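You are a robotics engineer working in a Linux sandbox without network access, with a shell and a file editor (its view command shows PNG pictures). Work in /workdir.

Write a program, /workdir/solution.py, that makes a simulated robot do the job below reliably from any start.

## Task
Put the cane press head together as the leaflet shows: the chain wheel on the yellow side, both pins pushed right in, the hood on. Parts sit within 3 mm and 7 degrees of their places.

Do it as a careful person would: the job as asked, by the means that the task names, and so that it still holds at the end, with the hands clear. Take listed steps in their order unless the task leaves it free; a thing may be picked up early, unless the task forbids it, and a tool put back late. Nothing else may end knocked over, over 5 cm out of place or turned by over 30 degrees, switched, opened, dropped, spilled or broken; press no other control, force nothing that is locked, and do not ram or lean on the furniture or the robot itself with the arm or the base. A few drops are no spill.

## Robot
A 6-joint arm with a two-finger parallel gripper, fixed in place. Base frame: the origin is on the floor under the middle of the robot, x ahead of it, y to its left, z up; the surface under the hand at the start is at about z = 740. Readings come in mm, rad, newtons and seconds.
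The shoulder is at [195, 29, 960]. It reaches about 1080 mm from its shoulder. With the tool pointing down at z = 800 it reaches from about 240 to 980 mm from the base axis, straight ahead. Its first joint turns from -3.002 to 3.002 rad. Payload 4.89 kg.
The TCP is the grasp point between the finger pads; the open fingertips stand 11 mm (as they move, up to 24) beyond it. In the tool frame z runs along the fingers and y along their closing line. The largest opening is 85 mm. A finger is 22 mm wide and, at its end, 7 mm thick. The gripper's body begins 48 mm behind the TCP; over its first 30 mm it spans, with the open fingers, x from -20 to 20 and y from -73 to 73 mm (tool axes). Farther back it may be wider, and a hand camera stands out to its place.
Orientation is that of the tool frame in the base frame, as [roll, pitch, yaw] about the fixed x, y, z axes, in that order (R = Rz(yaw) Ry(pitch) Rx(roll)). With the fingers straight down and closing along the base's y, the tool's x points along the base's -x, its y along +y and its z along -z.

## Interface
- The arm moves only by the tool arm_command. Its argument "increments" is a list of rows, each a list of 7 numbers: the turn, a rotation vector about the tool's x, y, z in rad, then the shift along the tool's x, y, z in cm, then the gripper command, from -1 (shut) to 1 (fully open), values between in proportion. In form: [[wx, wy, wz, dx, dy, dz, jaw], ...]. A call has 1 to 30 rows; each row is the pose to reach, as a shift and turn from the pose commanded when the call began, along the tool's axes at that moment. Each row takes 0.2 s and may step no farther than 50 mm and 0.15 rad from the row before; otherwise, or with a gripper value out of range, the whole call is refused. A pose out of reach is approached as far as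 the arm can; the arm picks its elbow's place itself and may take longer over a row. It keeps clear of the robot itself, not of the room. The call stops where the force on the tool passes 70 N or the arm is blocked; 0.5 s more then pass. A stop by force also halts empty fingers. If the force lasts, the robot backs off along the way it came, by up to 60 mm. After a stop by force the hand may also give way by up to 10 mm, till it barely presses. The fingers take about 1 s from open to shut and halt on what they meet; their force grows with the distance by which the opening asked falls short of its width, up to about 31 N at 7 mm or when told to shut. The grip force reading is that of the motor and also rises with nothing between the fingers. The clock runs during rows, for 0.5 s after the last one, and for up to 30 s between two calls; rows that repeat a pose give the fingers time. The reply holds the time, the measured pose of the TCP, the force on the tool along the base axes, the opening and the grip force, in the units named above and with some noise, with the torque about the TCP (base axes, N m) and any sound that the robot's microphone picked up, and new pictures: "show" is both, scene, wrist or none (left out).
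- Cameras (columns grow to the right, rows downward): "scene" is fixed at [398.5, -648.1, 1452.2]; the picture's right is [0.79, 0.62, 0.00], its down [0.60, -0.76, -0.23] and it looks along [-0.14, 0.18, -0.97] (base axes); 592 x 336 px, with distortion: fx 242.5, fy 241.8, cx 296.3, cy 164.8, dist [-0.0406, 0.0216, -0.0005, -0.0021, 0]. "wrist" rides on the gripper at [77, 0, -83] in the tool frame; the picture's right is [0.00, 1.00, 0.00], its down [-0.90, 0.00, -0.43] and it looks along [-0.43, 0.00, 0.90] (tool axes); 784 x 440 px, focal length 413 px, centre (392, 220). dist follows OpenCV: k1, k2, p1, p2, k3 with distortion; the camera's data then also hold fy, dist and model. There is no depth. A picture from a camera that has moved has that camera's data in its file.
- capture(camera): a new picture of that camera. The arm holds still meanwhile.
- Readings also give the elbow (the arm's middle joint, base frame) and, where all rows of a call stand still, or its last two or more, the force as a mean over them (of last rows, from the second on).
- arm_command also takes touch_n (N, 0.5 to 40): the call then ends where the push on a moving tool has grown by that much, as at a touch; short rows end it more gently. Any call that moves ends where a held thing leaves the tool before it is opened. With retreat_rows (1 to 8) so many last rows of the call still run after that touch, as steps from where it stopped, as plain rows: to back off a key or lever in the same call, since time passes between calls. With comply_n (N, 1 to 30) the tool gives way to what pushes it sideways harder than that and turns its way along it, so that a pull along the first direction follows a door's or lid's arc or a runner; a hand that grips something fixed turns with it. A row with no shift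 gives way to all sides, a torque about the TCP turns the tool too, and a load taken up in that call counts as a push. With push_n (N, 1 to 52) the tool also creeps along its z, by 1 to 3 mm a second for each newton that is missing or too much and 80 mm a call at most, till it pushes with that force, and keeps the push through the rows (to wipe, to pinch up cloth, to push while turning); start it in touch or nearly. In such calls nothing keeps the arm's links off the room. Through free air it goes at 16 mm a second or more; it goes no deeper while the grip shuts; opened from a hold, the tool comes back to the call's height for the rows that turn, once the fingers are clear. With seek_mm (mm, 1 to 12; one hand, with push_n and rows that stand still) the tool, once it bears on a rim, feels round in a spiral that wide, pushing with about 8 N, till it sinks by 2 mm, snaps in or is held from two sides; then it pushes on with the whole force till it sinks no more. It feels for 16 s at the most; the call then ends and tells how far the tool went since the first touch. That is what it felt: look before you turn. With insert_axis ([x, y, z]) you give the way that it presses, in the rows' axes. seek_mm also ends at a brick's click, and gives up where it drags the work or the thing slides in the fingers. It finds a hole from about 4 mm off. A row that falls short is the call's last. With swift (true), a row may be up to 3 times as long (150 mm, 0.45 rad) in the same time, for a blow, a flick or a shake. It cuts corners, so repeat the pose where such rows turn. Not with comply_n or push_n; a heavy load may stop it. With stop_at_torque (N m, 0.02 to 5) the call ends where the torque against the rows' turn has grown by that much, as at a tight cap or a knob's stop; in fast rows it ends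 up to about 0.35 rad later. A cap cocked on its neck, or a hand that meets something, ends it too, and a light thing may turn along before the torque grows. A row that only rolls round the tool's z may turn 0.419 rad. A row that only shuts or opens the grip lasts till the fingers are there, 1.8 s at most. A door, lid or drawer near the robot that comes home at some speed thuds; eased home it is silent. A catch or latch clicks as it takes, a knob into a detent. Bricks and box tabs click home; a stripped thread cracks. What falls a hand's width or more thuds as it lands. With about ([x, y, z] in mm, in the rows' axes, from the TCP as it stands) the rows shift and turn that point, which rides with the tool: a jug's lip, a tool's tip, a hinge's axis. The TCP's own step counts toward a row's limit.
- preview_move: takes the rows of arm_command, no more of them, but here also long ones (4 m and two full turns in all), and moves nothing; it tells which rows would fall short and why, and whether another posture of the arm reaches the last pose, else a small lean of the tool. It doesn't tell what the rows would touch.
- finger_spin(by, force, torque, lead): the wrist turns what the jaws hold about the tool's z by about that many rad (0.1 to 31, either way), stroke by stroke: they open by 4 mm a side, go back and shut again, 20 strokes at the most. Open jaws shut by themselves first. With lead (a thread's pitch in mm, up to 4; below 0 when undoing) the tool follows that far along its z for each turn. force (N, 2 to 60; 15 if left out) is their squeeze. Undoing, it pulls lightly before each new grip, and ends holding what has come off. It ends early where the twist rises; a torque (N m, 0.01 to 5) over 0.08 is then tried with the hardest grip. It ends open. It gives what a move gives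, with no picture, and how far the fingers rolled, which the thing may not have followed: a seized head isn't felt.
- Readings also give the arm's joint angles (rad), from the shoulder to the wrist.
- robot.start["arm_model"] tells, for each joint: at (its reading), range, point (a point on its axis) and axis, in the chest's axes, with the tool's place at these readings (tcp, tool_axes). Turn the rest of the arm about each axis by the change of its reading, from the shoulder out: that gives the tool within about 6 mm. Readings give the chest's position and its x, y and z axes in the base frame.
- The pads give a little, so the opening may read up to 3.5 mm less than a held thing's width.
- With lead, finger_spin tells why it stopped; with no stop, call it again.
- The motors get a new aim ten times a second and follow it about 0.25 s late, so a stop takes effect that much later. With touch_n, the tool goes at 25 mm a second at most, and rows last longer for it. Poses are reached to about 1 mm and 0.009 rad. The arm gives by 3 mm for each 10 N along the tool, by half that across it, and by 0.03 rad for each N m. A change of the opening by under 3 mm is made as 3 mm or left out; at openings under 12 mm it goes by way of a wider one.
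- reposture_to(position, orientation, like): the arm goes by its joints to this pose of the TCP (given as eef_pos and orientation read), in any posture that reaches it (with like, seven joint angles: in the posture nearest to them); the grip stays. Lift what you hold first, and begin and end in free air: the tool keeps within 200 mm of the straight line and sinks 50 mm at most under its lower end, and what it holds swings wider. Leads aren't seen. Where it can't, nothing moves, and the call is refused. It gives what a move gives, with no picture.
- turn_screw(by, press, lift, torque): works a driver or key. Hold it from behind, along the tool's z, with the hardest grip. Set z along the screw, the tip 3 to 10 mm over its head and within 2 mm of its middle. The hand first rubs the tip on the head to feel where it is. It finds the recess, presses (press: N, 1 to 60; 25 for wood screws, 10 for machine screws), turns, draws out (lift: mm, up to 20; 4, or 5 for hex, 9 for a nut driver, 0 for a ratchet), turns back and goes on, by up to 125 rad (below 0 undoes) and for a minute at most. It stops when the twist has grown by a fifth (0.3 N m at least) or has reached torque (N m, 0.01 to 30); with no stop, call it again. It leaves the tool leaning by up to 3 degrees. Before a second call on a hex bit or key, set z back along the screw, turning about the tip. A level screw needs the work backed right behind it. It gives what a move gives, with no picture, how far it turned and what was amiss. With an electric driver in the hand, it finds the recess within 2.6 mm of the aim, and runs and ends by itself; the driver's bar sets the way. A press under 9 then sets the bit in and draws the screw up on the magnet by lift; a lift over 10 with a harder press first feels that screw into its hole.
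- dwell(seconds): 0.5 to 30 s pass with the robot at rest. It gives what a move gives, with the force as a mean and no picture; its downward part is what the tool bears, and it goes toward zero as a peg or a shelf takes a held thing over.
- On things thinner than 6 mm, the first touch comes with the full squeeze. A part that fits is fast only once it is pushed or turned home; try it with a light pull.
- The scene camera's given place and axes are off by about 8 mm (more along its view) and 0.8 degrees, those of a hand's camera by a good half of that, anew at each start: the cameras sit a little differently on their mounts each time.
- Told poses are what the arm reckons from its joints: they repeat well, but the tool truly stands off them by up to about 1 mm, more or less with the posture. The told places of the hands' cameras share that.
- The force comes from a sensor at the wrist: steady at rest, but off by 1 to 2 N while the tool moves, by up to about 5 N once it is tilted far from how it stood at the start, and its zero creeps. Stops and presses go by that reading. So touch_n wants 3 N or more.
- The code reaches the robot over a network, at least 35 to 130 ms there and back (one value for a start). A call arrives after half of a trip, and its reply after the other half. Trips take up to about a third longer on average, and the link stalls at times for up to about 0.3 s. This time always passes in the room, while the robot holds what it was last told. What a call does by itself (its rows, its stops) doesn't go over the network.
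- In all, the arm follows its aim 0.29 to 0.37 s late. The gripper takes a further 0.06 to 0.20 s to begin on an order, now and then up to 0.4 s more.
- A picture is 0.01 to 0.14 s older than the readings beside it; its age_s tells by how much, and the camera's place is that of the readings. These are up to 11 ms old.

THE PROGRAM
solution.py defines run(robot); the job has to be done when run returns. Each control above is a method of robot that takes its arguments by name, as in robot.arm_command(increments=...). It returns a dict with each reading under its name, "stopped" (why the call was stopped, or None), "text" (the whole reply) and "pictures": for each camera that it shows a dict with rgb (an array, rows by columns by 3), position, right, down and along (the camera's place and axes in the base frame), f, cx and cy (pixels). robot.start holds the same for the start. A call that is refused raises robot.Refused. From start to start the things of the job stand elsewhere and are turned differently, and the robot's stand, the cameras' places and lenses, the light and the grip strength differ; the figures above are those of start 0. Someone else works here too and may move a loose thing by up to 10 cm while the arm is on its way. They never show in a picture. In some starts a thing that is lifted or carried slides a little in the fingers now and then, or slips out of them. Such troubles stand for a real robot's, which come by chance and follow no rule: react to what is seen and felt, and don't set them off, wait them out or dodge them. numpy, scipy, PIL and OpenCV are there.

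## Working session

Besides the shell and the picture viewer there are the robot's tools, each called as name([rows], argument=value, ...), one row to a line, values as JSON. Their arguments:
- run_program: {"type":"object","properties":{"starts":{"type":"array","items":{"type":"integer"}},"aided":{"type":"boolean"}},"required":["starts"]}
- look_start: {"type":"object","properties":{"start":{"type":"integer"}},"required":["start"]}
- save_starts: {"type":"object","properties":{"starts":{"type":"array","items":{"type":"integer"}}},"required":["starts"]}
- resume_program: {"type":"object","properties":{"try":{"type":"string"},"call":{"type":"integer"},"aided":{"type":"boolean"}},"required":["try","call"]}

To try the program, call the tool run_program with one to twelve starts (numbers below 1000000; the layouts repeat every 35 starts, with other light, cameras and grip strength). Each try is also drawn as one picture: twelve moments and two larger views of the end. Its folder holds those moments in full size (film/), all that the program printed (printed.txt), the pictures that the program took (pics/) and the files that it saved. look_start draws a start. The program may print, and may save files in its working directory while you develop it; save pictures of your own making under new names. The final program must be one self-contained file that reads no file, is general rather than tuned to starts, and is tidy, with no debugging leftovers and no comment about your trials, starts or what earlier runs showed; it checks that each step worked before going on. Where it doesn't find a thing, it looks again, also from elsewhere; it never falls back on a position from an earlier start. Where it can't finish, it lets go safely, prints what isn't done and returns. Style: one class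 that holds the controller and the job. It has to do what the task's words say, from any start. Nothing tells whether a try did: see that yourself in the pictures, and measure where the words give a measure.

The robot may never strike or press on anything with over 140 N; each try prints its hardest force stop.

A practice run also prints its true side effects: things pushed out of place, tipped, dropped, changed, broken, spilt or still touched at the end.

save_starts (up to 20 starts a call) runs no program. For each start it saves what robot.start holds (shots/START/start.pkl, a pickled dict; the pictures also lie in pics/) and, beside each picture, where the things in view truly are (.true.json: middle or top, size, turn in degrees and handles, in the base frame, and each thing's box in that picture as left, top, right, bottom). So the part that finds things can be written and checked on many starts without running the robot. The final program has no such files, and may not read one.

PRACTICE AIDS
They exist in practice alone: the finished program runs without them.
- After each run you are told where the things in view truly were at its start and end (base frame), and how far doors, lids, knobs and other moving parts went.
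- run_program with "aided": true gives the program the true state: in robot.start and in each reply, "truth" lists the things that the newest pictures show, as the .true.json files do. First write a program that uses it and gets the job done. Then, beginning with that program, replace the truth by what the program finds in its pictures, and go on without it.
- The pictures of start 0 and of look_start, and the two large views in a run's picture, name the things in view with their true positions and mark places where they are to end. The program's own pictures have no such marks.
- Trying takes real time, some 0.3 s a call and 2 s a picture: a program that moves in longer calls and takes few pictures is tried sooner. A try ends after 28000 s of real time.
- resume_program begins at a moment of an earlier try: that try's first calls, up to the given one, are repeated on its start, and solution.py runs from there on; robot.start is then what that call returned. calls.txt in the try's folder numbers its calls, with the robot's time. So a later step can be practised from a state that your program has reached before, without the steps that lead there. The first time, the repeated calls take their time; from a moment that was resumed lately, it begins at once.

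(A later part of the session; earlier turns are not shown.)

```bash
cd /workdir; cat > tmp/tab.py <<'E'
import json,pickle,numpy as np
for s in range(35):
    d=pickle.load(open(f'shots/{s}/start.pkl','rb'))
    T=json.load(open(f'shots/{s}/pics/000_scene.true.json'))['things']
    T2=json.load(open(f'shots/{s}/pics/000_wrist.true.json'))['things']
    if len(T2)>len(T): T=T2
    f=[t for t in T if t['name']=='cane press frame'][0]
    a=np.radians(f['yaw']); R=np.array([[np.cos(a),-np.sin(a)],[np.sin(a),np.cos(a)]])
    sh=d['arm_model']['point'][0]
    print(s,len(T),'frame',f['centre'],f['yaw'],f['size'],'eef',d['eef_pos'],'chest',d['chest position'],sh, 'f',d['pictures']['wrist']['f'], 'dist' in d['pictures']['wrist'])
    out=''
    for t in T:
        if t is f: continue
        p=R.T@(np.array(t['centre'][:2])-f['centre'][:2])
        nm=''.join(w[:2] for w in t['name'].split())
        out+=f" {nm}({p[0]:.0f},{p[1]:.0f},{t['foot_top_z'][0]-f['foot_top_z'][0]:.0f}|{(t['yaw']-f['yaw']+180)%360-180:.0f}{'' if t['tilt'] in (0,) else ' t'+str(t['tilt'])})"
    print('   ',out)
E
python3 tmp/tab.py
```

```text
0 14 frame [388.0, -555.0, 823.0] -130.0 [200.0, 124.0, 166.0] eef [288.9, -435.7, 1063.2] chest [0.1, -0.0, 960.1] [60.0, 0.0, 0.0] f 413.1 False
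     brbe(29,-198,0|64) brbe(-162,9,10|40) nybe(-236,57,10|-127) nybe(-130,-217,0|113) cabe(-441,68,0|-31) cabe(-363,28,10|-134) jupa(-371,-151,10|42) lopi(-245,-111,17|-5 t90) lopi(-185,-116,17|-5 t90) drro(290,-78,15|88 t90) plro(292,10,16|88 t90) roho(197,-193,10|161) cabebo(-273,-44,0|-5)
1 14 frame [770.0, -213.0, 823.0] -93.0 [200.0, 124.0, 166.0] eef [532.9, 172.0, 1058.3] chest [-0.0, -0.1, 960.1] [60.0, 0.0, 0.0] f 413.1 False
     brbe(-275,-95,10|-175) brbe(-144,-184,10|10) nybe(-144,99,0|129) nybe(-380,159,0|36) cabe(-371,-80,10|-4) cabe(-398,49,10|-60) jupa(-336,-187,10|-66) lopi(-230,-112,17|9 t90) lopi(-172,-103,17|9 t90) drro(280,6,15|93 t90) plro(272,93,16|93 t90) roho(173,-142,0|166 t8) cabebo(-275,-52,0|9)
2 14 frame [714.0, -135.0, 823.0] -85.0 [200.0, 124.0, 166.0] eef [540.7, 147.2, 1087.3] chest [-0.0, -0.1, 960.0] [60.0, 0.0, 0.0] f 413.1 False
     brbe(-372,210,0|-161) brbe(-464,100,0|-59 t19) nybe(-368,139,10|85) nybe(-295,89,10|-120) cabe(-213,53,10|66) cabe(-382,-56,10|-173) jupa(-402,-127,10|-168) lopi(-291,-76,17|-1 t90) lopi(-231,-77,17|-1 t90) drro(262,-29,15|84 t90) plro(269,59,16|84 t90) roho(313,-162,10|-165) cabebo(-324,-10,0|-1)
3 13 frame [830.0, -370.0, 823.0] -90.0 [200.0, 124.0, 166.0] eef [560.3, 25.7, 1110.0] chest [-0.0, 0.2, 960.2] [60.0, 0.0, 0.0] f 413.1 False
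     brbe(-41,97,0|103) brbe(2,-124,0|-15) nybe(-123,56,0|3 t98) nybe(-67,-119,0|-125) cabe(-345,60,10|-8) cabe(-307,-77,10|-84) jupa(-432,-75,0|101 t9) lopi(-233,-98,17|3 t90) lopi(-173,-95,17|3 t90) drro(306,-26,15|89 t90) plro(304,62,16|89 t90) roho(226,-156,10|30)
4 14 frame [743.0, 211.0, 823.0] -56.0 [200.0, 124.0, 166.0] eef [416.8, 338.1, 1061.1] chest [-0.0, 0.0, 960.2] [60.0, 0.0, 0.0] f 413.1 False
     brbe(-206,-227,0|-133 t22) brbe(-73,-210,0|141) nybe(-355,48,10|-26) nybe(-427,-61,0|-99 t90) cabe(-433,-132,0|-98) cabe(-303,-229,10|-159) jupa(-305,-121,10|-81) lopi(-220,-134,17|11 t90) lopi(-161,-123,17|11 t90) drro(277,39,15|100 t90) plro(259,125,16|100 t90) roho(262,-113,10|-160) cabebo(-267,-77,0|11)
5 13 frame [525.0, -682.0, 823.0] -140.0 [200.0, 124.0, 166.0] eef [194.0, -485.6, 1025.3] chest [0.0, -0.0, 960.1] [60.0, 0.0, 0.0] f 413.1 False
     brbe(-357,125,0|-17) brbe(-401,-115,0|1) nybe(-41,-131,0|-93) nybe(-342,-230,10|179) cabe(-296,-258,0|135 t23) cabe(-133,-233,0|-16 t23) jupa(-256,16,10|161) lopi(-217,-150,17|6 t90) lopi(-156,-143,17|6 t90) drro(287,-35,15|96 t90) plro(276,53,16|96 t90) roho(333,-142,10|-13)
6 13 frame [448.0, -760.0, 823.0] -145.0 [200.0, 124.0, 166.0] eef [233.1, -504.8, 1024.4] chest [0.2, -0.1, 960.0] [60.0, 0.0, 0.0] f 413.1 False
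     brbe(-275,58,0|24 t24) brbe(-398,-181,0|-147) nybe(-83,-249,0|113) nybe(-84,-148,0|27) cabe(-359,57,0|-134) cabe(-444,-15,0|-46) jupa(-282,-253,10|-93) lopi(-212,-158,17|10 t90) lopi(-153,-148,17|10 t90) drro(289,-20,15|98 t90) plro(274,67,16|98 t90) roho(270,-123,10|-171)
7 14 frame [746.0, 378.0, 823.0] -38.0 [200.0, 124.0, 166.0] eef [371.9, 421.5, 1058.9] chest [0.1, -0.0, 959.8] [60.0, 0.0, 0.0] f 413.1 False
     brbe(-62,-217,0|113) brbe(-374,27,10|107) nybe(-244,28,10|-99) nybe(-391,-38,10|-87) cabe(-354,-194,0|-78) cabe(-89,-97,0|-77) jupa(-415,-152,10|-108) lopi(-252,-106,17|-10 t90) lopi(-194,-116,17|-10 t90) drro(276,-67,15|83 t90) plro(284,20,16|83 t90) roho(266,-225,10|-22) cabebo(-275,-36,0|-10)
8 14 frame [414.0, -508.0, 823.0] -125.0 [200.0, 124.0, 166.0] eef [552.4, -251.2, 1047.9] chest [0.1, 0.2, 960.2] [60.0, 0.0, 0.0] f 413.1 False
     brbe(23,-176,0|-3) brbe(-77,-154,0|-42) nybe(-11,140,0|-85) nybe(-133,143,10|33) cabe(-251,-134,0|121) cabe(-388,226,0|-79) jupa(-302,125,10|-30) lopi(-241,-26,17|-10 t90) lopi(-181,-36,17|-10 t90) drro(295,-43,15|80 t90) plro(308,45,16|80 t90) roho(319,-170,10|-45) cabebo(-263,44,0|-10)
9 14 frame [643.0, -389.0, 823.0] -135.0 [200.0, 124.0, 166.0] eef [261.9, -431.3, 1068.6] chest [0.1, -0.1, 960.3] [60.0, 0.0, 0.0] f 413.1 False
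     brbe(18,-168,0|-76) brbe(-38,-96,0|50) nybe(-4,106,0|-62) nybe(-279,129,0|53 t90) cabe(-203,-182,10|87) cabe(-205,96,10|-36) jupa(-435,-63,0|100 t12) lopi(-247,-112,17|5 t90) lopi(-187,-105,17|5 t90) drro(306,-16,15|90 t90) plro(303,72,16|90 t90) roho(304,-157,10|20) carobo(303,-28,0|0)
10 12 frame [287.0, -750.0, 823.0] -135.0 [200.0, 124.0, 166.0] eef [11.4, -522.7, 1115.2] chest [-0.1, -0.0, 960.0] [60.0, 0.0, 0.0] f 413.1 False
     brbe(-387,-141,10|167) nybe(-40,-116,0|116) nybe(-213,6,10|-179) cabe(-324,-132,10|5) cabe(-420,-71,0|137) jupa(-392,91,0|-90 t16) lopi(-237,-111,17|-5 t90) lopi(-177,-115,17|-5 t90) drro(262,-49,15|89 t90) plro(261,39,16|89 t90) roho(148,-157,10|-15)
11 13 frame [680.0, -70.0, 823.0] -90.0 [200.0, 124.0, 166.0] eef [552.1, 97.0, 1012.0] chest [-0.1, 0.1, 960.1] [60.0, 0.0, 0.0] f 413.1 False
     brbe(-314,-85,10|108) brbe(-200,-193,0|151 t18) nybe(-459,111,0|118) nybe(-318,180,0|-137) cabe(-53,101,0|64) cabe(-360,-184,10|-174) jupa(-16,-124,0|-142) lopi(-247,-99,17|9 t90) lopi(-188,-89,17|9 t90) plro(269,63,16|88 t90) roho(296,-155,10|139) cabebo(-291,-40,0|9)
12 13 frame [705.0, 514.0, 823.0] -38.0 [200.0, 124.0, 166.0] eef [506.8, 175.5, 1080.8] chest [-0.0, -0.0, 960.0] [60.0, 0.0, 0.0] f 413.1 False
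     brbe(-242,-210,0|162 t18) brbe(-409,78,10|141) nybe(-350,59,10|56) nybe(-192,47,10|-30) cabe(-463,25,0|179) cabe(-253,144,0|-79) jupa(-406,-154,10|-82) lopi(-259,-105,17|-4 t90) lopi(-199,-109,17|-4 t90) drro(262,-80,15|82 t90) plro(272,7,16|82 t90) roho(209,-239,0|160 t12)
13 13 frame [499.0, -621.0, 823.0] -130.0 [200.0, 124.0, 166.0] eef [273.4, -355.9, 1026.7] chest [-0.0, -0.1, 960.1] [60.0, 0.0, 0.0] f 413.1 False
     brbe(-276,-213,0|54) brbe(-59,-119,0|-26) nybe(-148,22,0|-126 t90) nybe(-318,31,10|-163) cabe(-459,-9,0|-119 t23) cabe(-465,-128,10|115) jupa(-456,88,0|73 t12) lopi(-303,-101,17|-9 t90) lopi(-245,-110,17|-9 t90) drro(278,-62,15|80 t90) plro(290,26,16|80 t90) roho(288,-137,10|169)
14 13 frame [823.0, -204.0, 823.0] -88.0 [200.0, 124.0, 166.0] eef [475.7, -340.7, 1095.6] chest [0.0, 0.0, 960.0] [60.0, 0.0, 0.0] f 413.1 False
     brbe(-294,-208,0|24) brbe(-329,181,0|7) nybe(-162,-169,10|74) nybe(60,116,0|86) cabe(-343,-68,10|-40) cabe(-408,-156,0|-84 t23) jupa(-78,-137,0|-115) lopi(-237,-98,17|3 t90) lopi(-176,-94,17|3 t90) drro(290,-48,15|91 t90) plro(287,40,16|91 t90) roho(214,-144,10|20)
15 13 frame [852.0, -327.0, 823.0] -107.0 [200.0, 124.0, 166.0] eef [243.5, -388.9, 1033.1] chest [0.1, 0.1, 959.9] [60.0, 0.0, 0.0] f 413.1 False
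     brbe(-430,-57,0|-74) brbe(-279,-198,10|-40) nybe(-83,-264,0|-116) nybe(-277,50,0|165 t90) cabe(-13,-147,0|178) cabe(-376,-214,0|-99 t23) jupa(-419,-145,0|-171 t7) lopi(-198,-183,17|17 t90) lopi(-141,-165,17|17 t90) drro(285,38,15|106 t90) plro(260,122,16|106 t90) roho(340,-78,10|-119)
16 14 frame [626.0, 382.0, 823.0] -62.0 [200.0, 124.0, 166.0] eef [425.3, 401.1, 1045.5] chest [-0.1, 0.1, 959.9] [60.0, 0.0, 0.0] f 413.1 False
     brbe(98,-159,0|38) brbe(-179,-4,10|179) nybe(-311,-152,10|24) nybe(-458,20,0|-63) cabe(-230,-40,10|157) cabe(-367,91,0|-156) jupa(-412,-131,0|0 t10) lopi(-228,-160,17|13 t90) lopi(-169,-147,17|13 t90) drro(272,86,15|107 t90) plro(244,169,16|107 t90) roho(334,-17,10|-68) cabebo(-275,-104,0|13)
17 13 frame [656.0, -190.0, 823.0] -87.0 [200.0, 124.0, 166.0] eef [415.3, 255.6, 1114.5] chest [-0.0, -0.1, 959.9] [60.0, 0.0, 0.0] f 413.1 False
     brbe(-369,205,0|-86) brbe(-234,20,10|61) nybe(-48,123,0|104) nybe(-430,16,10|61) cabe(-323,69,10|161) cabe(-311,166,0|45) jupa(-36,-135,0|-39) lopi(-265,-69,17|3 t90) lopi(-205,-65,17|3 t90) drro(274,-16,15|87 t90) plro(276,72,16|87 t90) roho(226,-154,10|171)
18 14 frame [513.0, -628.0, 823.0] -124.0 [200.0, 124.0, 166.0] eef [293.0, -430.8, 1016.4] chest [0.1, -0.0, 959.9] [60.0, 0.0, 0.0] f 413.1 False
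     brbe(-134,35,0|179 t29) brbe(-392,191,0|-70) nybe(-59,-183,0|108) nybe(-166,101,10|-86) cabe(-450,65,0|152) cabe(-347,-175,0|117) jupa(-364,63,10|63) lopi(-266,-72,17|-11 t90) lopi(-206,-84,17|-11 t90) drro(245,-101,15|80 t90) plro(259,-14,16|80 t90) roho(178,-215,10|-67) carobo(242,-112,0|-10)
19 14 frame [759.0, -229.0, 823.0] -97.0 [200.0, 124.0, 166.0] eef [608.8, -99.5, 1106.6] chest [-0.1, 0.4, 960.0] [60.0, 0.0, 0.0] f 413.1 False
     brbe(-10,-170,0|134) brbe(-329,-129,10|-57) nybe(-74,-199,0|-76) nybe(-371,57,10|127) cabe(-162,42,0|-133 t23) cabe(-444,119,0|-50) jupa(-406,-56,10|17) lopi(-247,-108,17|9 t90) lopi(-187,-99,17|9 t90) drro(294,30,15|98 t90) plro(279,117,16|98 t90) roho(324,-96,10|-10) cabebo(-290,-49,0|9)
20 13 frame [808.0, 63.0, 823.0] -92.0 [200.0, 124.0, 166.0] eef [522.1, 202.0, 1071.4] chest [0.1, 0.0, 960.0] [60.0, 0.0, 0.0] f 413.1 False
     brbe(-289,-196,0|-91) brbe(-119,-173,0|-89) nybe(-7,-156,0|119) nybe(-406,-48,10|-42) cabe(-228,105,10|-1) cabe(-417,-104,10|172) jupa(-469,93,0|46 t7) lopi(-265,-78,17|2 t90) lopi(-205,-76,17|2 t90) drro(252,7,15|92 t90) plro(246,95,16|92 t90) roho(174,-123,10|91)
21 13 frame [855.0, -328.0, 823.0] -95.0 [200.0, 124.0, 166.0] eef [457.7, -114.6, 1052.8] chest [-0.1, 0.1, 960.2] [60.0, 0.0, 0.0] f 413.1 False
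     brbe(-412,-204,0|51 t26) brbe(-97,-184,0|-31) nybe(-393,83,0|-116) nybe(-299,91,0|169 t19) cabe(-137,-246,0|82) cabe(-234,-8,10|-166) jupa(-286,-171,10|100) lopi(-233,-141,17|5 t90) lopi(-173,-136,17|5 t90) drro(275,-27,15|97 t90) plro(262,59,16|97 t90) roho(197,-176,10|165)
22 14 frame [717.0, -228.0, 823.0] -101.0 [200.0, 124.0, 166.0] eef [551.3, 99.0, 1016.9] chest [0.0, 0.1, 960.0] [60.0, 0.0, 0.0] f 413.1 False
     brbe(-303,-23,10|-154) brbe(-179,-231,0|89) nybe(-17,-123,0|-152) nybe(-298,108,0|-35) cabe(-425,-103,0|173) cabe(-227,-7,10|-6) jupa(-382,-204,0|161 t10) lopi(-223,-127,17|11 t90) lopi(-164,-115,17|11 t90) drro(287,56,15|100 t90) plro(268,142,16|100 t90) roho(299,-79,10|-81) cabebo(-270,-70,0|11)
23 14 frame [431.0, -672.0, 823.0] -135.0 [200.0, 124.0, 166.0] eef [532.6, -216.1, 1057.8] chest [-0.1, -0.1, 960.1] [60.0, 0.0, 0.0] f 413.1 False
     brbe(5,97,0|-72) brbe(-69,-101,0|-38) nybe(2,-118,0|35) nybe(-342,-32,10|-148) cabe(-286,131,0|7) cabe(-223,103,10|104) jupa(-343,-155,10|-62) lopi(-253,-103,17|1 t90) lopi(-193,-103,17|1 t90) drro(302,-19,15|89 t90) plro(302,69,16|89 t90) roho(194,-153,10|140) cabebo(-288,-38,0|1)
24 13 frame [673.0, -484.0, 823.0] -121.0 [200.0, 124.0, 166.0] eef [384.8, -227.1, 1061.2] chest [0.0, 0.2, 960.1] [60.0, 0.0, 0.0] f 413.1 False
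     brbe(-304,185,0|139) brbe(-215,118,10|164) nybe(-223,66,10|-102) nybe(-444,-1,0|90) cabe(-404,94,0|-101 t90) cabe(-367,-111,10|-82) jupa(-102,-195,0|71) lopi(-257,-73,17|-14 t90) lopi(-200,-87,17|-14 t90) drro(269,-121,15|76 t90) plro(288,-35,16|76 t90) roho(173,-228,10|-50)
25 13 frame [619.0, 603.0, 823.0] -40.0 [200.0, 124.0, 166.0] eef [90.8, 449.2, 1013.0] chest [0.0, 0.1, 959.9] [60.0, 0.0, 0.0] f 413.1 False
     brbe(-62,-192,0|161) brbe(-255,14,10|168) nybe(-438,26,0|166) nybe(-73,-123,0|-101) cabe(-161,-23,10|115) cabe(-334,-64,10|-169) jupa(-335,124,0|-116 t7) lopi(-248,-127,17|-5 t90) lopi(-188,-132,17|-5 t90) drro(265,-81,15|85 t90) plro(270,7,16|85 t90) roho(201,-219,10|-32)
26 14 frame [680.0, -70.0, 823.0] -90.0 [200.0, 124.0, 166.0] eef [413.2, 181.1, 1064.1] chest [0.0, -0.0, 960.0] [60.0, 0.0, 0.0] f 413.1 False
     brbe(-2,103,0|-139) brbe(-98,-133,0|6) nybe(-266,133,0|138) nybe(-144,82,10|-164) cabe(-310,27,10|172) cabe(-344,143,0|117) jupa(-443,-36,0|133 t6) lopi(-244,-108,17|-4 t90) lopi(-184,-112,17|-4 t90) drro(263,-19,15|89 t90) plro(261,69,16|89 t90) roho(174,-154,10|40) cabebo(-274,-41,0|-4)
27 13 frame [346.0, -724.0, 823.0] -134.0 [200.0, 124.0, 166.0] eef [446.6, -448.6, 1012.8] chest [-0.0, 0.1, 960.0] [60.0, 0.0, 0.0] f 413.1 False
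     brbe(-377,-15,10|98) brbe(-370,-112,10|124) nybe(-417,159,0|-12) nybe(3,132,0|-40) cabe(-261,-186,0|57 t90) cabe(-202,-184,0|-38 t90) jupa(-388,53,0|-18 t10) lopi(-216,-70,17|-1 t90) lopi(-155,-72,17|-1 t90) drro(275,0,15|89 t90) roho(204,-110,10|28) cabebo(-249,-6,0|-1)
28 14 frame [685.0, 359.0, 823.0] -49.0 [200.0, 124.0, 166.0] eef [245.2, 370.5, 1085.6] chest [-0.1, -0.0, 960.2] [60.0, 0.0, 0.0] f 413.1 False
     brbe(-140,11,0|-98 t21) brbe(-451,10,0|30) nybe(-309,82,10|-100) nybe(-115,-140,0|61) cabe(-374,133,0|90 t90) cabe(-393,38,10|102) jupa(-233,14,10|90) lopi(-238,-120,17|4 t90) lopi(-179,-116,17|4 t90) drro(263,-9,15|94 t90) plro(255,79,16|94 t90) roho(295,-127,10|75) cabebo(-277,-58,0|4)
29 13 frame [642.0, 413.0, 823.0] -54.0 [200.0, 124.0, 166.0] eef [186.3, 429.6, 1108.4] chest [0.1, 0.1, 960.0] [60.0, 0.0, 0.0] f 413.1 False
     brbe(-316,-197,10|142) brbe(-19,-131,0|160) nybe(-351,-37,10|-25) nybe(-445,61,0|-119) cabe(-78,-153,0|138) cabe(-336,20,10|-18) jupa(-417,-111,0|124 t7) lopi(-215,-96,17|9 t90) lopi(-156,-87,17|9 t90) drro(275,59,15|99 t90) plro(259,146,16|99 t90) roho(216,-78,10|-136)
30 14 frame [762.0, -310.0, 823.0] -94.0 [200.0, 124.0, 166.0] eef [475.7, -265.4, 1009.9] chest [0.1, 0.1, 960.3] [60.0, 0.0, 0.0] f 413.1 False
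     brbe(-133,-252,0|-8) brbe(-78,-221,0|-141) nybe(-293,95,0|-142 t90) nybe(-242,41,10|177) cabe(-412,-85,0|73 t90) cabe(-416,5,0|-90) jupa(-362,-236,10|40) lopi(-217,-142,17|4 t90) lopi(-157,-138,17|4 t90) drro(266,-31,15|92 t90) plro(260,57,16|92 t90) roho(340,-143,10|19) cabebo(-255,-80,0|4)
31 13 frame [517.0, -628.0, 823.0] -130.0 [200.0, 124.0, 166.0] eef [552.6, -93.0, 1085.6] chest [-0.0, 0.0, 960.0] [60.0, 0.0, 0.0] f 413.1 False
     brbe(-201,83,10|-122) brbe(-139,23,10|4) nybe(-95,-174,0|26) nybe(-297,-181,10|-19) cabe(-288,128,0|-104) cabe(-419,52,0|127) jupa(-439,-135,0|108 t12) lopi(-261,-113,17|-11 t90) lopi(-203,-124,17|-11 t90) drro(286,-81,15|89 t90) plro(285,7,16|89 t90) roho(172,-182,10|-8)
32 12 frame [846.0, -202.0, 823.0] -95.0 [200.0, 124.0, 166.0] eef [437.1, -263.0, 1098.5] chest [0.2, -0.1, 960.0] [60.0, 0.0, 0.0] f 413.1 False
     brbe(23,-159,0|-3) brbe(-34,-119,0|-43) nybe(-418,27,0|-140) cabe(-329,68,10|-56) cabe(-207,45,10|109) jupa(-341,-159,10|-54) lopi(-236,-92,17|-2 t90) lopi(-177,-94,17|-2 t90) drro(282,15,15|93 t90) plro(275,102,16|93 t90) roho(343,-76,10|12)
33 14 frame [794.0, -361.0, 823.0] -85.0 [200.0, 124.0, 166.0] eef [563.7, 22.5, 1024.3] chest [-0.0, -0.1, 959.9] [60.0, 0.0, 0.0] f 413.1 False
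     brbe(-8,-118,0|133) brbe(-351,67,10|-162) nybe(-431,-82,0|-6) nybe(-184,0,10|175) cabe(-333,-183,0|-10) cabe(-406,145,0|-120) jupa(-328,-81,10|-5) lopi(-228,-84,17|-5 t90) lopi(-168,-90,17|-5 t90) drro(282,-63,15|86 t90) plro(284,25,16|86 t90) roho(186,-181,10|123) cabebo(-257,-17,0|-5)
34 14 frame [556.0, -504.0, 823.0] -121.0 [200.0, 124.0, 166.0] eef [182.2, -606.3, 1029.6] chest [0.1, 0.1, 959.8] [60.0, 0.0, 0.0] f 413.1 False
     brbe(-375,108,10|120) brbe(-421,174,0|-60 t26) nybe(-162,-81,0|-91 t90) nybe(-107,154,0|-81 t90) cabe(-430,108,0|159) cabe(-311,230,0|-11 t23) jupa(-394,-34,10|97) lopi(-269,-12,17|-11 t90) lopi(-210,-23,17|-11 t90) drro(276,-66,15|75 t90) plro(297,21,16|75 t90) roho(276,-204,10|-162) carobo(272,-76,0|-15)
```

```bash
cd /workdir; cat > solution.py <<'E'
import numpy as np, cv2, pickle, os
from scipy.spatial.transform import Rotation as Rot

CAM_P=np.array([77.,0,-83]); 
def unit(v): v=np.asarray(v,float); return v/np.linalg.norm(v)
class C:
    def __init__(s,robot):
        s.r=robot; s.last=robot.start; s.sync(); s.jaw=1.0; s.n=0
    def sync(s):
        s.p=np.array(s.last['eef_pos'],float); s.R=Rot.from_euler('xyz',s.last['orientation']).as_matrix()
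    def move(s,p,R,jaw=None,step=45,show='none',**kw):
        if jaw is not None: s.jaw=jaw
        p=np.array(p,float)
        while True:
            d=s.R.T@(p-s.p); w=Rot.from_matrix(s.R.T@R).as_rotvec()
            n=int(max(1,np.ceil(np.linalg.norm(d)/step),np.ceil(np.linalg.norm(w)/0.14)))
            m=min(n,28)
            rows=[[*(w*i/n),*(d*i/n/10),s.jaw] for i in range(1,m+1)]
            if m==n: rows+= [rows[-1]]*2
            s.last=s.r.arm_command(increments=[[float(x) for x in r] for r in rows],show=show if m==n else 'none',**kw)
            s.p=s.p+s.R@d*m/n; s.R=s.R@Rot.from_rotvec(w*m/n).as_matrix()
            if s.last['stopped']: print('STOP',s.last['text']); s.sync(); break
            if m==n: break
        e=np.array(s.last['eef_pos'])-s.p
        print('move',np.round(p),'err',np.round(e,1),s.last['joint angles'],s.last['time'])
        return s.last
    def look(s,cam,target,right=None):
        a=unit(np.array(target)-cam)
        r=unit(np.cross([0,0,1.],a)) if right is None else unit(right-a*(a@right))
        dn=np.cross(a,r)
        Ct=np.array([[0,1,0],[-0.9025,0,-0.4306],[-0.4306,0,0.9025]]).T
        R=np.array([r,dn,a]).T@Ct.T
        R=Rot.from_matrix(R).as_matrix()
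        return cam-R@CAM_P,R
def run(robot):
    c=C(robot)
    print(robot.start.keys()); print(os.getcwd(), os.listdir('.'))
    T=robot.start['truth']; print(type(T), T if not isinstance(T,list) else T[0])
    f=[t for t in T if t['name']=='cane press frame'][0]
    a=np.radians(f['yaw']); F=Rot.from_euler('z',a).as_matrix(); o=np.array([*f['centre'][:2],740.])
    W=lambda *v:o+F@np.array(v,float)
    ex=F[:,0]
    c.move(c.p+[0,0,60],c.R)
    def view(cam,tg):
        p,R=c.look(W(*cam),W(*tg))
        r=c.move(p,R,show='wrist'); return r
    r=view((0,-200,400),(0,250,100))
    print(r['text']); print(r.keys()); print(r['pictures']['wrist'].keys())
    view((0,-120,330),(0,250,140))
    view((-100,-60,330),(-100,250,200))
    view((100,-60,330),(100,250,200))
E
cat runs/*/calls.txt 2>/dev/null | head
```

```text
(no output)
```

run_program(starts=[2], aided=true)

```text
start 2: the program ran to its end; ended at 10 s after 5 calls; force stops 0; side effects: none; picture: runs/004_start2/film.png
truly, at the start (base frame, mm): cane press frame middle [714.0, -135.0, 823.0], turned -85.0 degrees; bronze bearing middle [891.0, 254.0, 751.0], turned 114.0 degrees; bronze bearing middle [773.0, 336.0, 757.0], turned -144.0 degrees; nylon bearing middle [820.0, 244.0, 771.0], turned 0.0 degrees; nylon bearing middle [777.0, 167.0, 771.0], turned 155.0 degrees; cap bearing middle [748.0, 82.0, 768.0], turned -19.0 degrees; cap bearing middle [625.0, 241.0, 768.0], turned 102.0 degrees; juice pan middle [552.0, 254.0, 760.0], turned 107.0 degrees; locking pin middle [613.0, 148.0, 769.0], turned -86.0 degrees; locking pin middle [617.0, 88.0, 769.0], turned -86.0 degrees; drive roller middle [708.0, -399.0, 778.0], turned -1.0 degrees; plain roller middle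 [796.0, -398.0, 778.0], turned -1.0 degrees; roller hood middle [580.0, -461.0, 769.0], turned 110.0 degrees; cane bearing board middle [676.0, 187.0, 755.0], turned -86.0 degrees
truly, at the end (base frame, mm): cane press frame middle [714.0, -135.0, 823.0], turned -85.0 degrees; cap bearing middle [748.0, 82.0, 768.0], turned -19.0 degrees; juice pan middle [552.0, 254.0, 760.0], turned 107.0 degrees; drive roller middle [708.0, -399.0, 778.0], turned -1.0 degrees; plain roller middle [796.0, -398.0, 778.0], turned -1.0 degrees; roller hood middle [580.0, -461.0, 769.0], turned 110.0 degrees; cane press head leaflet middle [986.0, -152.0, 873.0], turned -89.0 degrees; cane roller board middle [696.0, -396.0, 759.0], turned -91.0 degrees
dict_keys(['stopped', 'text', 'time', 'eef_pos', 'orientation', 'force', 'ft_torque', 'opening', 'finger_force', 'joint angles', 'elbow', 'chest position', 'chest axes', 'truth', 'pictures', 'arm_model'])
/workdir/runs/004_start2 ['.link', 'solution.py', 'printed.txt', 'pics']
<class 'list'> {'name': 'cane press frame', 'centre': [714.0, -135.0, 823.0], 'size': [200.0, 124.0, 166.0], 'yaw': -85.0, 'tilt': 0, 'foot_top_z': [740.0, 906.0]}
move [ 541.  147. 1147.] err [-0.2  0.   0.3] [0.028, -0.017, 0.0, 1.576, 1.559, 1.571, 0.028] 1.5
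move [ 623. -143. 1108.] err [-0.6 -0.5 -0.4] [-0.63, -0.052, 0.0, 1.908, 2.279, 1.227, -0.642] 4.1
time: 4.1
eef_pos: [622.4, -143.5, 1107.7]
orientation: [-3.142, 0.539, -3.054]
force: [-1.2, 1.2, -1.6]
mean force: [-0.69, 0.32, -1.08]
ft_torque: [-0.1, -0.24, -0.07]
opening: 85.2
finger_force: 0.1
joint angles: [-0.63, -0.052, 0.0, 1.908, 2.279, 1.227, -0.642]
elbow: [46.1, 19.0, 1384.0]
joints allow a turn about the tool's z of: [3.665, -2.269]
chest position: [-0.0, -0.1, 960.0]
chest axes: [[1.0, 0.0, 0.0], [0.0, 1.0, 0.0], [0.0, 0.0, 1.0]]
dict_keys(['stopped', 'text', 'time', 'eef_pos', 'orientation', 'force', 'mean force', 'ft_torque', 'opening', 'finger_force', 'joint angles', 'elbow', "joints allow a turn about the tool's z of", 'chest position', 'chest axes', 'truth', 'pictures'])
dict_keys(['position', 'right', 'down', 'along', 'f', 'cx', 'cy', 'age_s', 'rgb'])
move [ 706. -136. 1051.] err [-0.9 -0.4 -0.2] [-0.552, 0.175, 0.0, 1.895, 2.615, 1.199, -0.532] 5.8
move [ 758.  -31. 1059.] err [-0.2  0.3  0.2] [-0.335, 0.248, 0.0, 1.845, 2.78, 1.293, -0.321] 7.6
move [ 775. -230. 1059.] err [-0.9 -0.4 -0.4] [-0.639, 0.374, 0.0, 1.653, 2.616, 1.112, -0.583] 9.8
```

```bash
cd /workdir; ls -R runs/004_start2 | head -50; cat runs/004_start2/calls.txt
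```

```text
runs/004_start2:
calls.txt
film
film.png
pics
printed.txt
solution.py

runs/004_start2/film:
00_0s.png
01_0s.png
02_0s.png
03_6s.png
04_6s.png
05_6s.png
06_6s.png
07_6s.png
08_6s.png
09_10s.png
10_10s.png
11_10s.png

runs/004_start2/pics:
000_scene.json
000_scene.png
000_wrist.json
000_wrist.png
002_wrist.json
002_wrist.png
003_wrist.json
003_wrist.png
005_wrist.json
005_wrist.png
006_wrist.json
006_wrist.png
1 1.5 s arm_command
2 4.1 s arm_command
3 5.8 s arm_command
4 7.6 s arm_command
5 9.8 s arm_command
```

View /workdir/runs/004_start2/film.png

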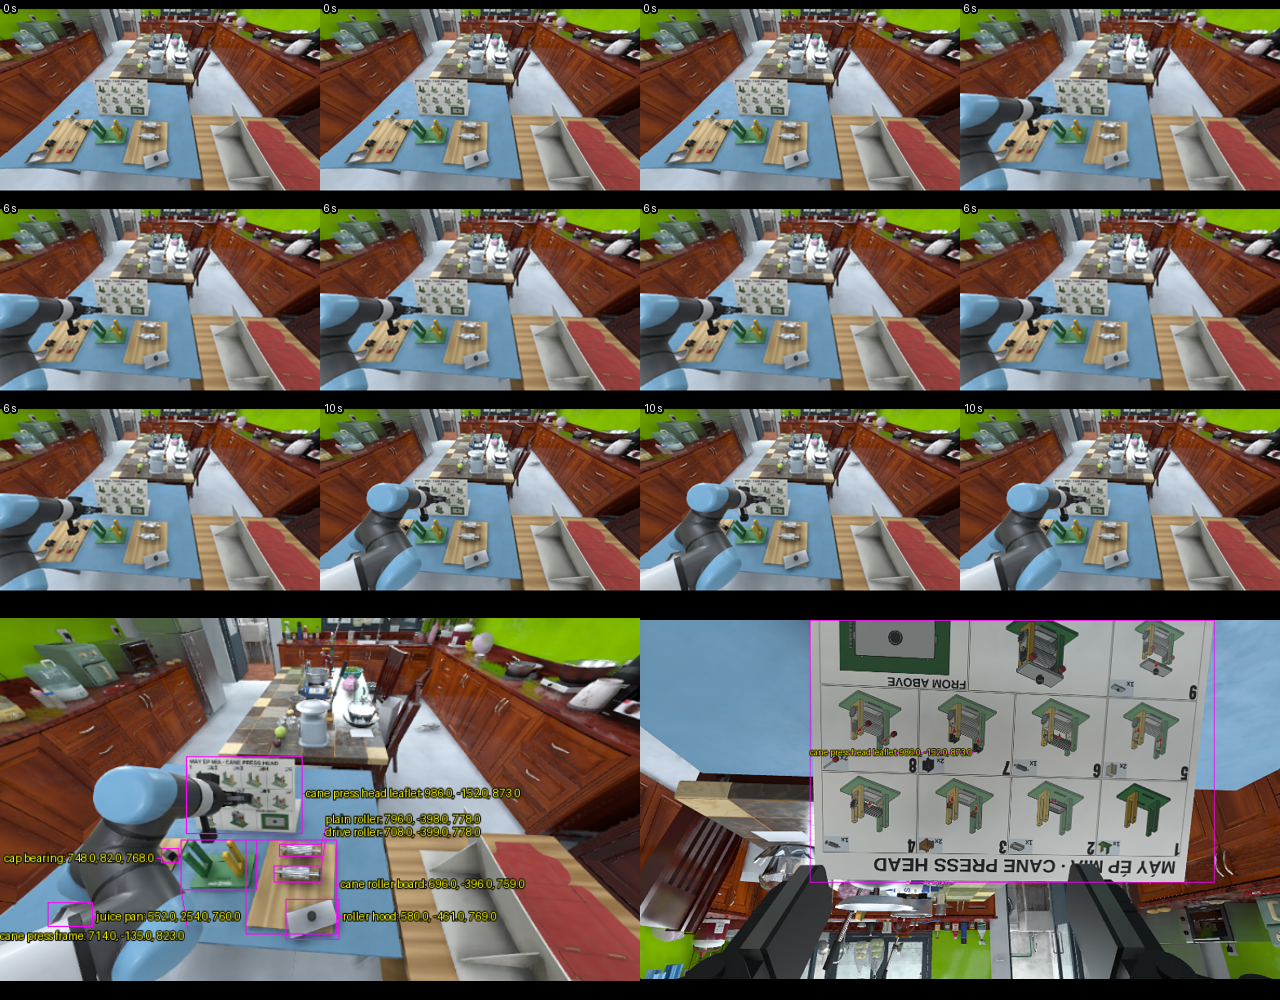

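```bash
cd /workdir; python3 -c "
import cv2, numpy as np
ims=[cv2.resize(cv2.rotate(cv2.imread(f'runs/004_start2/pics/{n}_wrist.png'),cv2.ROTATE_180)[40:,130:654],None,fx=2,fy=2,interpolation=cv2.INTER_CUBIC) for n in ['003','005']]
cv2.imwrite('tmp/a.png',np.hstack(ims))
"
```

```text
(no output)
```

View /workdir/tmp/a.png

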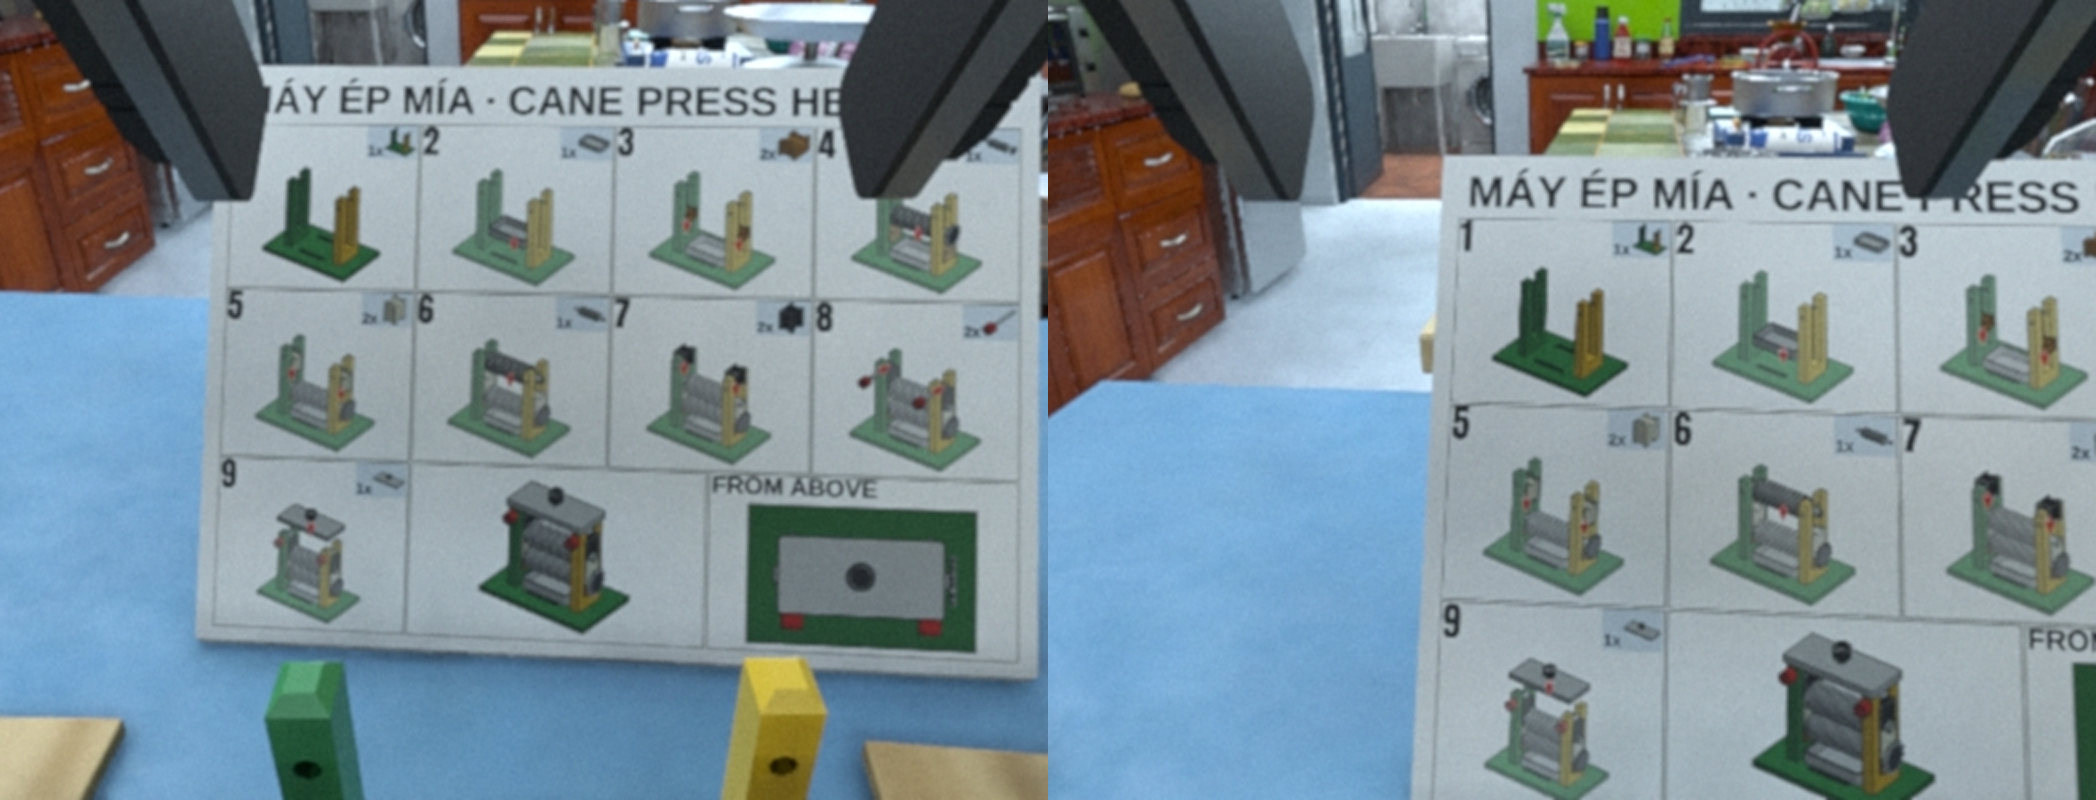

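```bash
cd /workdir; mkdir -p dev; python3 - <<'E'
s=open('solution.py').read()
s=s[:s.index('def run(robot)')]
open('dev/ex.py','w').write(s)
E
cat > solution.py <<'E'
import sys; sys.path.insert(0,'/workdir/dev')
from ex import *
def run(robot):
    c=C(robot)
    T=robot.start['truth']
    f=[t for t in T if t['name']=='cane press frame'][0]
    a=np.radians(f['yaw']); F=Rot.from_euler('z',a).as_matrix(); o=np.array([*f['centre'][:2],740.])
    W=lambda *v:o+F@np.array(v,float)
    c.move(c.p+[0,0,60],c.R)
    log=[]
    def shot(p,R,tag):
        r=c.move(p,R)
        r=robot.capture(camera='wrist')
        log.append(dict(tag=tag,pic=r['pictures']['wrist'],pos=c.last['eef_pos'],ori=c.last['orientation'],truth=r.get('truth'),keys=list(r.keys())))
        return r
    def view(cam,tg,tag,right=None):
        p,R=c.look(cam,tg,right); return shot(p,R,tag)
    r=view(W(0,-120,330),W(0,250,140),'leaf')
    L=[t for t in r['truth'] if 'leaflet' in t['name']][0]; print(L); print(r['text'])
    lc=np.array(L['centre']); la=np.radians(L['yaw']); lx=np.array([np.cos(la),np.sin(la),0]); ly=np.array([-np.sin(la),np.cos(la),0])
    for zz,dy,up in [(75,0,60),(0,-25,90)]:
        for xx in (-100,0,100):
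            tg=lc+lx*xx+ly*dy+[0,0,zz]
            view(tg-ly*170+[0,0,up],tg,'leaf')
    view(W(0,-120,380),W(0,0,80),'frame')
    def orbit(tg,dist,az,el,tag):
        az=np.radians(az)+a; el=np.radians(el)
        d=np.array([np.sin(az)*np.cos(el),-np.cos(az)*np.cos(el),np.sin(el)])
        view(np.array(tg)+dist*d,tg,tag,right=-np.array([np.cos(az),np.sin(az),0]))
    orbit(W(0,0,80),260,0,90,'frame')
    orbit(W(0,0,80),260,0,60,'frame')
    orbit(W(0,0,90),240,0,20,'frame')
    orbit(W(0,0,90),250,40,25,'frame')
    orbit(W(0,0,90),260,85,30,'frame')
    orbit(W(0,0,90),260,85,65,'frame')
    orbit(W(0,0,90),260,0,65,'frame')
    orbit(W(0,0,90),250,-40,25,'frame')
    orbit(W(0,0,90),260,-85,30,'frame')
    orbit(W(0,0,90),260,-85,65,'frame')
    orbit(W(-55,0,150),170,-80,70,'frame')
    orbit(W(-55,0,150),170,0,50,'frame')
    orbit(W(55,0,150),170,0,50,'frame')
    orbit(W(55,0,150),170,80,70,'frame')
    orbit(W(0,0,80),330,0,70,'frame')
    for nm in ['drive roller','plain roller','roller hood']:
        t=[t for t in T if t['name']==nm][0]
        for az,el in [(0,90),(0,45),(60,40),(-45,50)]:
            orbit(t['centre'],190,az,el,nm)
    orbit(W(0,0,80),330,0,70,'frame')
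    for t in T:
        if t['name'] in ('bronze bearing','nylon bearing','cap bearing','juice pan','locking pin'):
            for az,el in [(0,90),(0,45),(-70,45),(50,50)]:
                orbit(t['centre'],165,az,el,t['name'])
    pickle.dump(log,open('log.pkl','wb'))
E
```

```text
(no output)
```

run_program(starts=[2], aided=true)

```text
start 2: the program ran to its end; ended at 209 s after 145 calls; force stops 0; side effects: none; picture: runs/005_start2/film.png
truly, at the start (base frame, mm): cane press frame middle [714.0, -135.0, 823.0], turned -85.0 degrees; bronze bearing middle [891.0, 254.0, 751.0], turned 114.0 degrees; bronze bearing middle [773.0, 336.0, 757.0], turned -144.0 degrees; nylon bearing middle [820.0, 244.0, 771.0], turned 0.0 degrees; nylon bearing middle [777.0, 167.0, 771.0], turned 155.0 degrees; cap bearing middle [748.0, 82.0, 768.0], turned -19.0 degrees; cap bearing middle [625.0, 241.0, 768.0], turned 102.0 degrees; juice pan middle [552.0, 254.0, 760.0], turned 107.0 degrees; locking pin middle [613.0, 148.0, 769.0], turned -86.0 degrees; locking pin middle [617.0, 88.0, 769.0], turned -86.0 degrees; drive roller middle [708.0, -399.0, 778.0], turned -1.0 degrees; plain roller middle [796.0, -398.0, 778.0], turned -1.0 degrees; roller hood middle [580.0, -461.0, 769.0], turned 110.0 degrees; cane bearing board middle [676.0, 187.0, 755.0], turned -86.0 degrees
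truly, at the end (base frame, mm): cane press frame middle [715.0, -139.0, 823.0], turned -87.0 degrees; bronze bearing middle [891.0, 254.0, 751.0], turned 114.0 degrees; bronze bearing middle [773.0, 336.0, 757.0], turned -144.0 degrees; nylon bearing middle [820.0, 244.0, 771.0], turned 0.0 degrees; nylon bearing middle [777.0, 167.0, 771.0], turned 155.0 degrees; cap bearing middle [748.0, 82.0, 768.0], turned -19.0 degrees; cap bearing middle [625.0, 241.0, 768.0], turned 102.0 degrees; juice pan middle [552.0, 254.0, 760.0], turned 107.0 degrees; locking pin middle [613.0, 148.0, 769.0], turned -86.0 degrees; locking pin middle [617.0, 88.0, 769.0], turned -86.0 degrees; drive roller middle [708.0, -399.0, 778.0], turned -1.0 degrees; plain roller middle [796.0, -398.0, 778.0], turned -1.0 degrees; roller hood middle [580.0, -461.0, 769.0], turned 110.0 degrees; cane bearing board middle [676.0, 187.0, 755.0], turned -86.0 degrees; cane roller board middle [696.0, -396.0, 759.0], turned -91.0 degrees; cane press head leaflet middle [986.0, -152.0, 873.0], turned -89.0 degrees
. 836.] err [-29.2 -95.9  25.1] [-0.045, 0.613, 0.0, 1.688, 2.674, 1.412, -0.871] 133.5
move [811. 170. 828.] err [-36.6 -95.1  25.8] [-0.07, 0.791, 0.0, 1.166, 1.724, 1.613, -0.012] 136.3
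move [761. 166. 835.] err [-36.6 -88.9  14.9] [-0.082, 0.539, 0.0, 1.99, 3.082, 1.585, -0.049] 138.8
move [770. 182. 835.] err [-34.8 -90.   16.2] [0.075, 0.6, 0.0, 1.747, 2.641, 1.963, 1.311] 141.9
move [771. 158. 836.] err [-38.3 -90.2  17.1] [-0.173, 0.517, 0.0, 1.883, 2.756, 1.367, -0.991] 146.1
move [782.  85. 825.] err [-44.7 -84.4  24.2] [-0.162, 0.703, 0.0, 1.339, 1.819, 1.672, -0.108] 149.0
move [732.  81. 832.] err [-46.1 -85.   10.4] [-0.251, 0.487, 0.0, 2.129, 3.164, 1.497, -0.192] 151.4
move [741.  97. 832.] err [-44.6 -85.7  12.3] [-0.061, 0.529, 0.0, 1.923, 2.794, 1.927, 1.175] 154.4
move [742.  73. 833.] err [-50.4 -83.9  14. ] [-0.328, 0.452, 0.0, 2.021, 2.817, 1.326, -1.133] 158.7
move [659. 244. 825.] err [-21.4 -77.5  -7.9] [0.063, 0.585, 0.0, 1.641, 1.991, 1.588, 0.113] 161.5
move [609. 240. 832.] err [-22.  -70.4 -19. ] [0.119, 0.487, 0.0, 2.304, 3.334, 1.689, 0.122] 164.0
move [618. 256. 832.] err [-20.4 -71.7 -17.1] [0.278, 0.503, 0.0, 2.042, 2.751, 2.014, 1.529] 167.0
move [619. 232. 833.] err [-23.1 -71.7 -17.2] [-0.016, 0.414, 0.0, 2.251, 3.049, 1.426, -0.84] 171.2
move [586. 257. 817.] err [-15.2 -68.9 -24.1] [0.106, 0.517, 0.0, 1.841, 2.122, 1.574, 0.161] 174.1
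move [536. 253. 824.] err [-16.  -62.1 -35. ] [0.199, 0.517, 0.0, 2.443, 3.492, 1.73, 0.195] 176.5
move [545. 269. 824.] err [-14.6 -63.7 -33.7] [0.36, 0.485, 0.0, 2.182, 2.834, 2.03, 1.614] 179.6
move [546. 245. 825.] err [-17.9 -63.1 -32.9] [0.04, 0.41, 0.0, 2.414, 3.211, 1.45, -0.789] 183.8
move [647. 151. 826.] err [-33.5 -74.8  -8.9] [-0.086, 0.506, 0.0, 1.778, 2.056, 1.616, -0.028] 186.8
move [597. 147. 833.] err [-34.  -67.8 -19.8] [-0.11, 0.435, 0.0, 2.45, 3.442, 1.574, -0.075] 189.3
move [606. 163. 833.] err [-32.4 -69.1 -18.1] [0.106, 0.431, 0.0, 2.218, 2.934, 1.977, 1.347] 192.3
move [607. 139. 834.] err [-35.7 -69.5 -17.3] [-0.241, 0.34, 0.0, 2.368, 3.051, 1.34, -1.052] 196.5
move [651.  91. 826.] err [-41.5 -74.5  -7. ] [-0.185, 0.485, 0.0, 1.808, 2.073, 1.642, -0.122] 199.4
move [601.  87. 833.] err [-41.9 -68.5 -17.6] [-0.279, 0.414, 0.0, 2.491, 3.456, 1.485, -0.215] 201.8
move [610. 103. 833.] err [-40.1 -69.4 -15.8] [-0.03, 0.405, 0.0, 2.283, 3.025, 1.932, 1.206] 204.9
move [611.  79. 834.] err [-43.4 -69.  -15.3] [-0.38, 0.312, 0.0, 2.377, 2.995, 1.302, -1.196] 209.2
```

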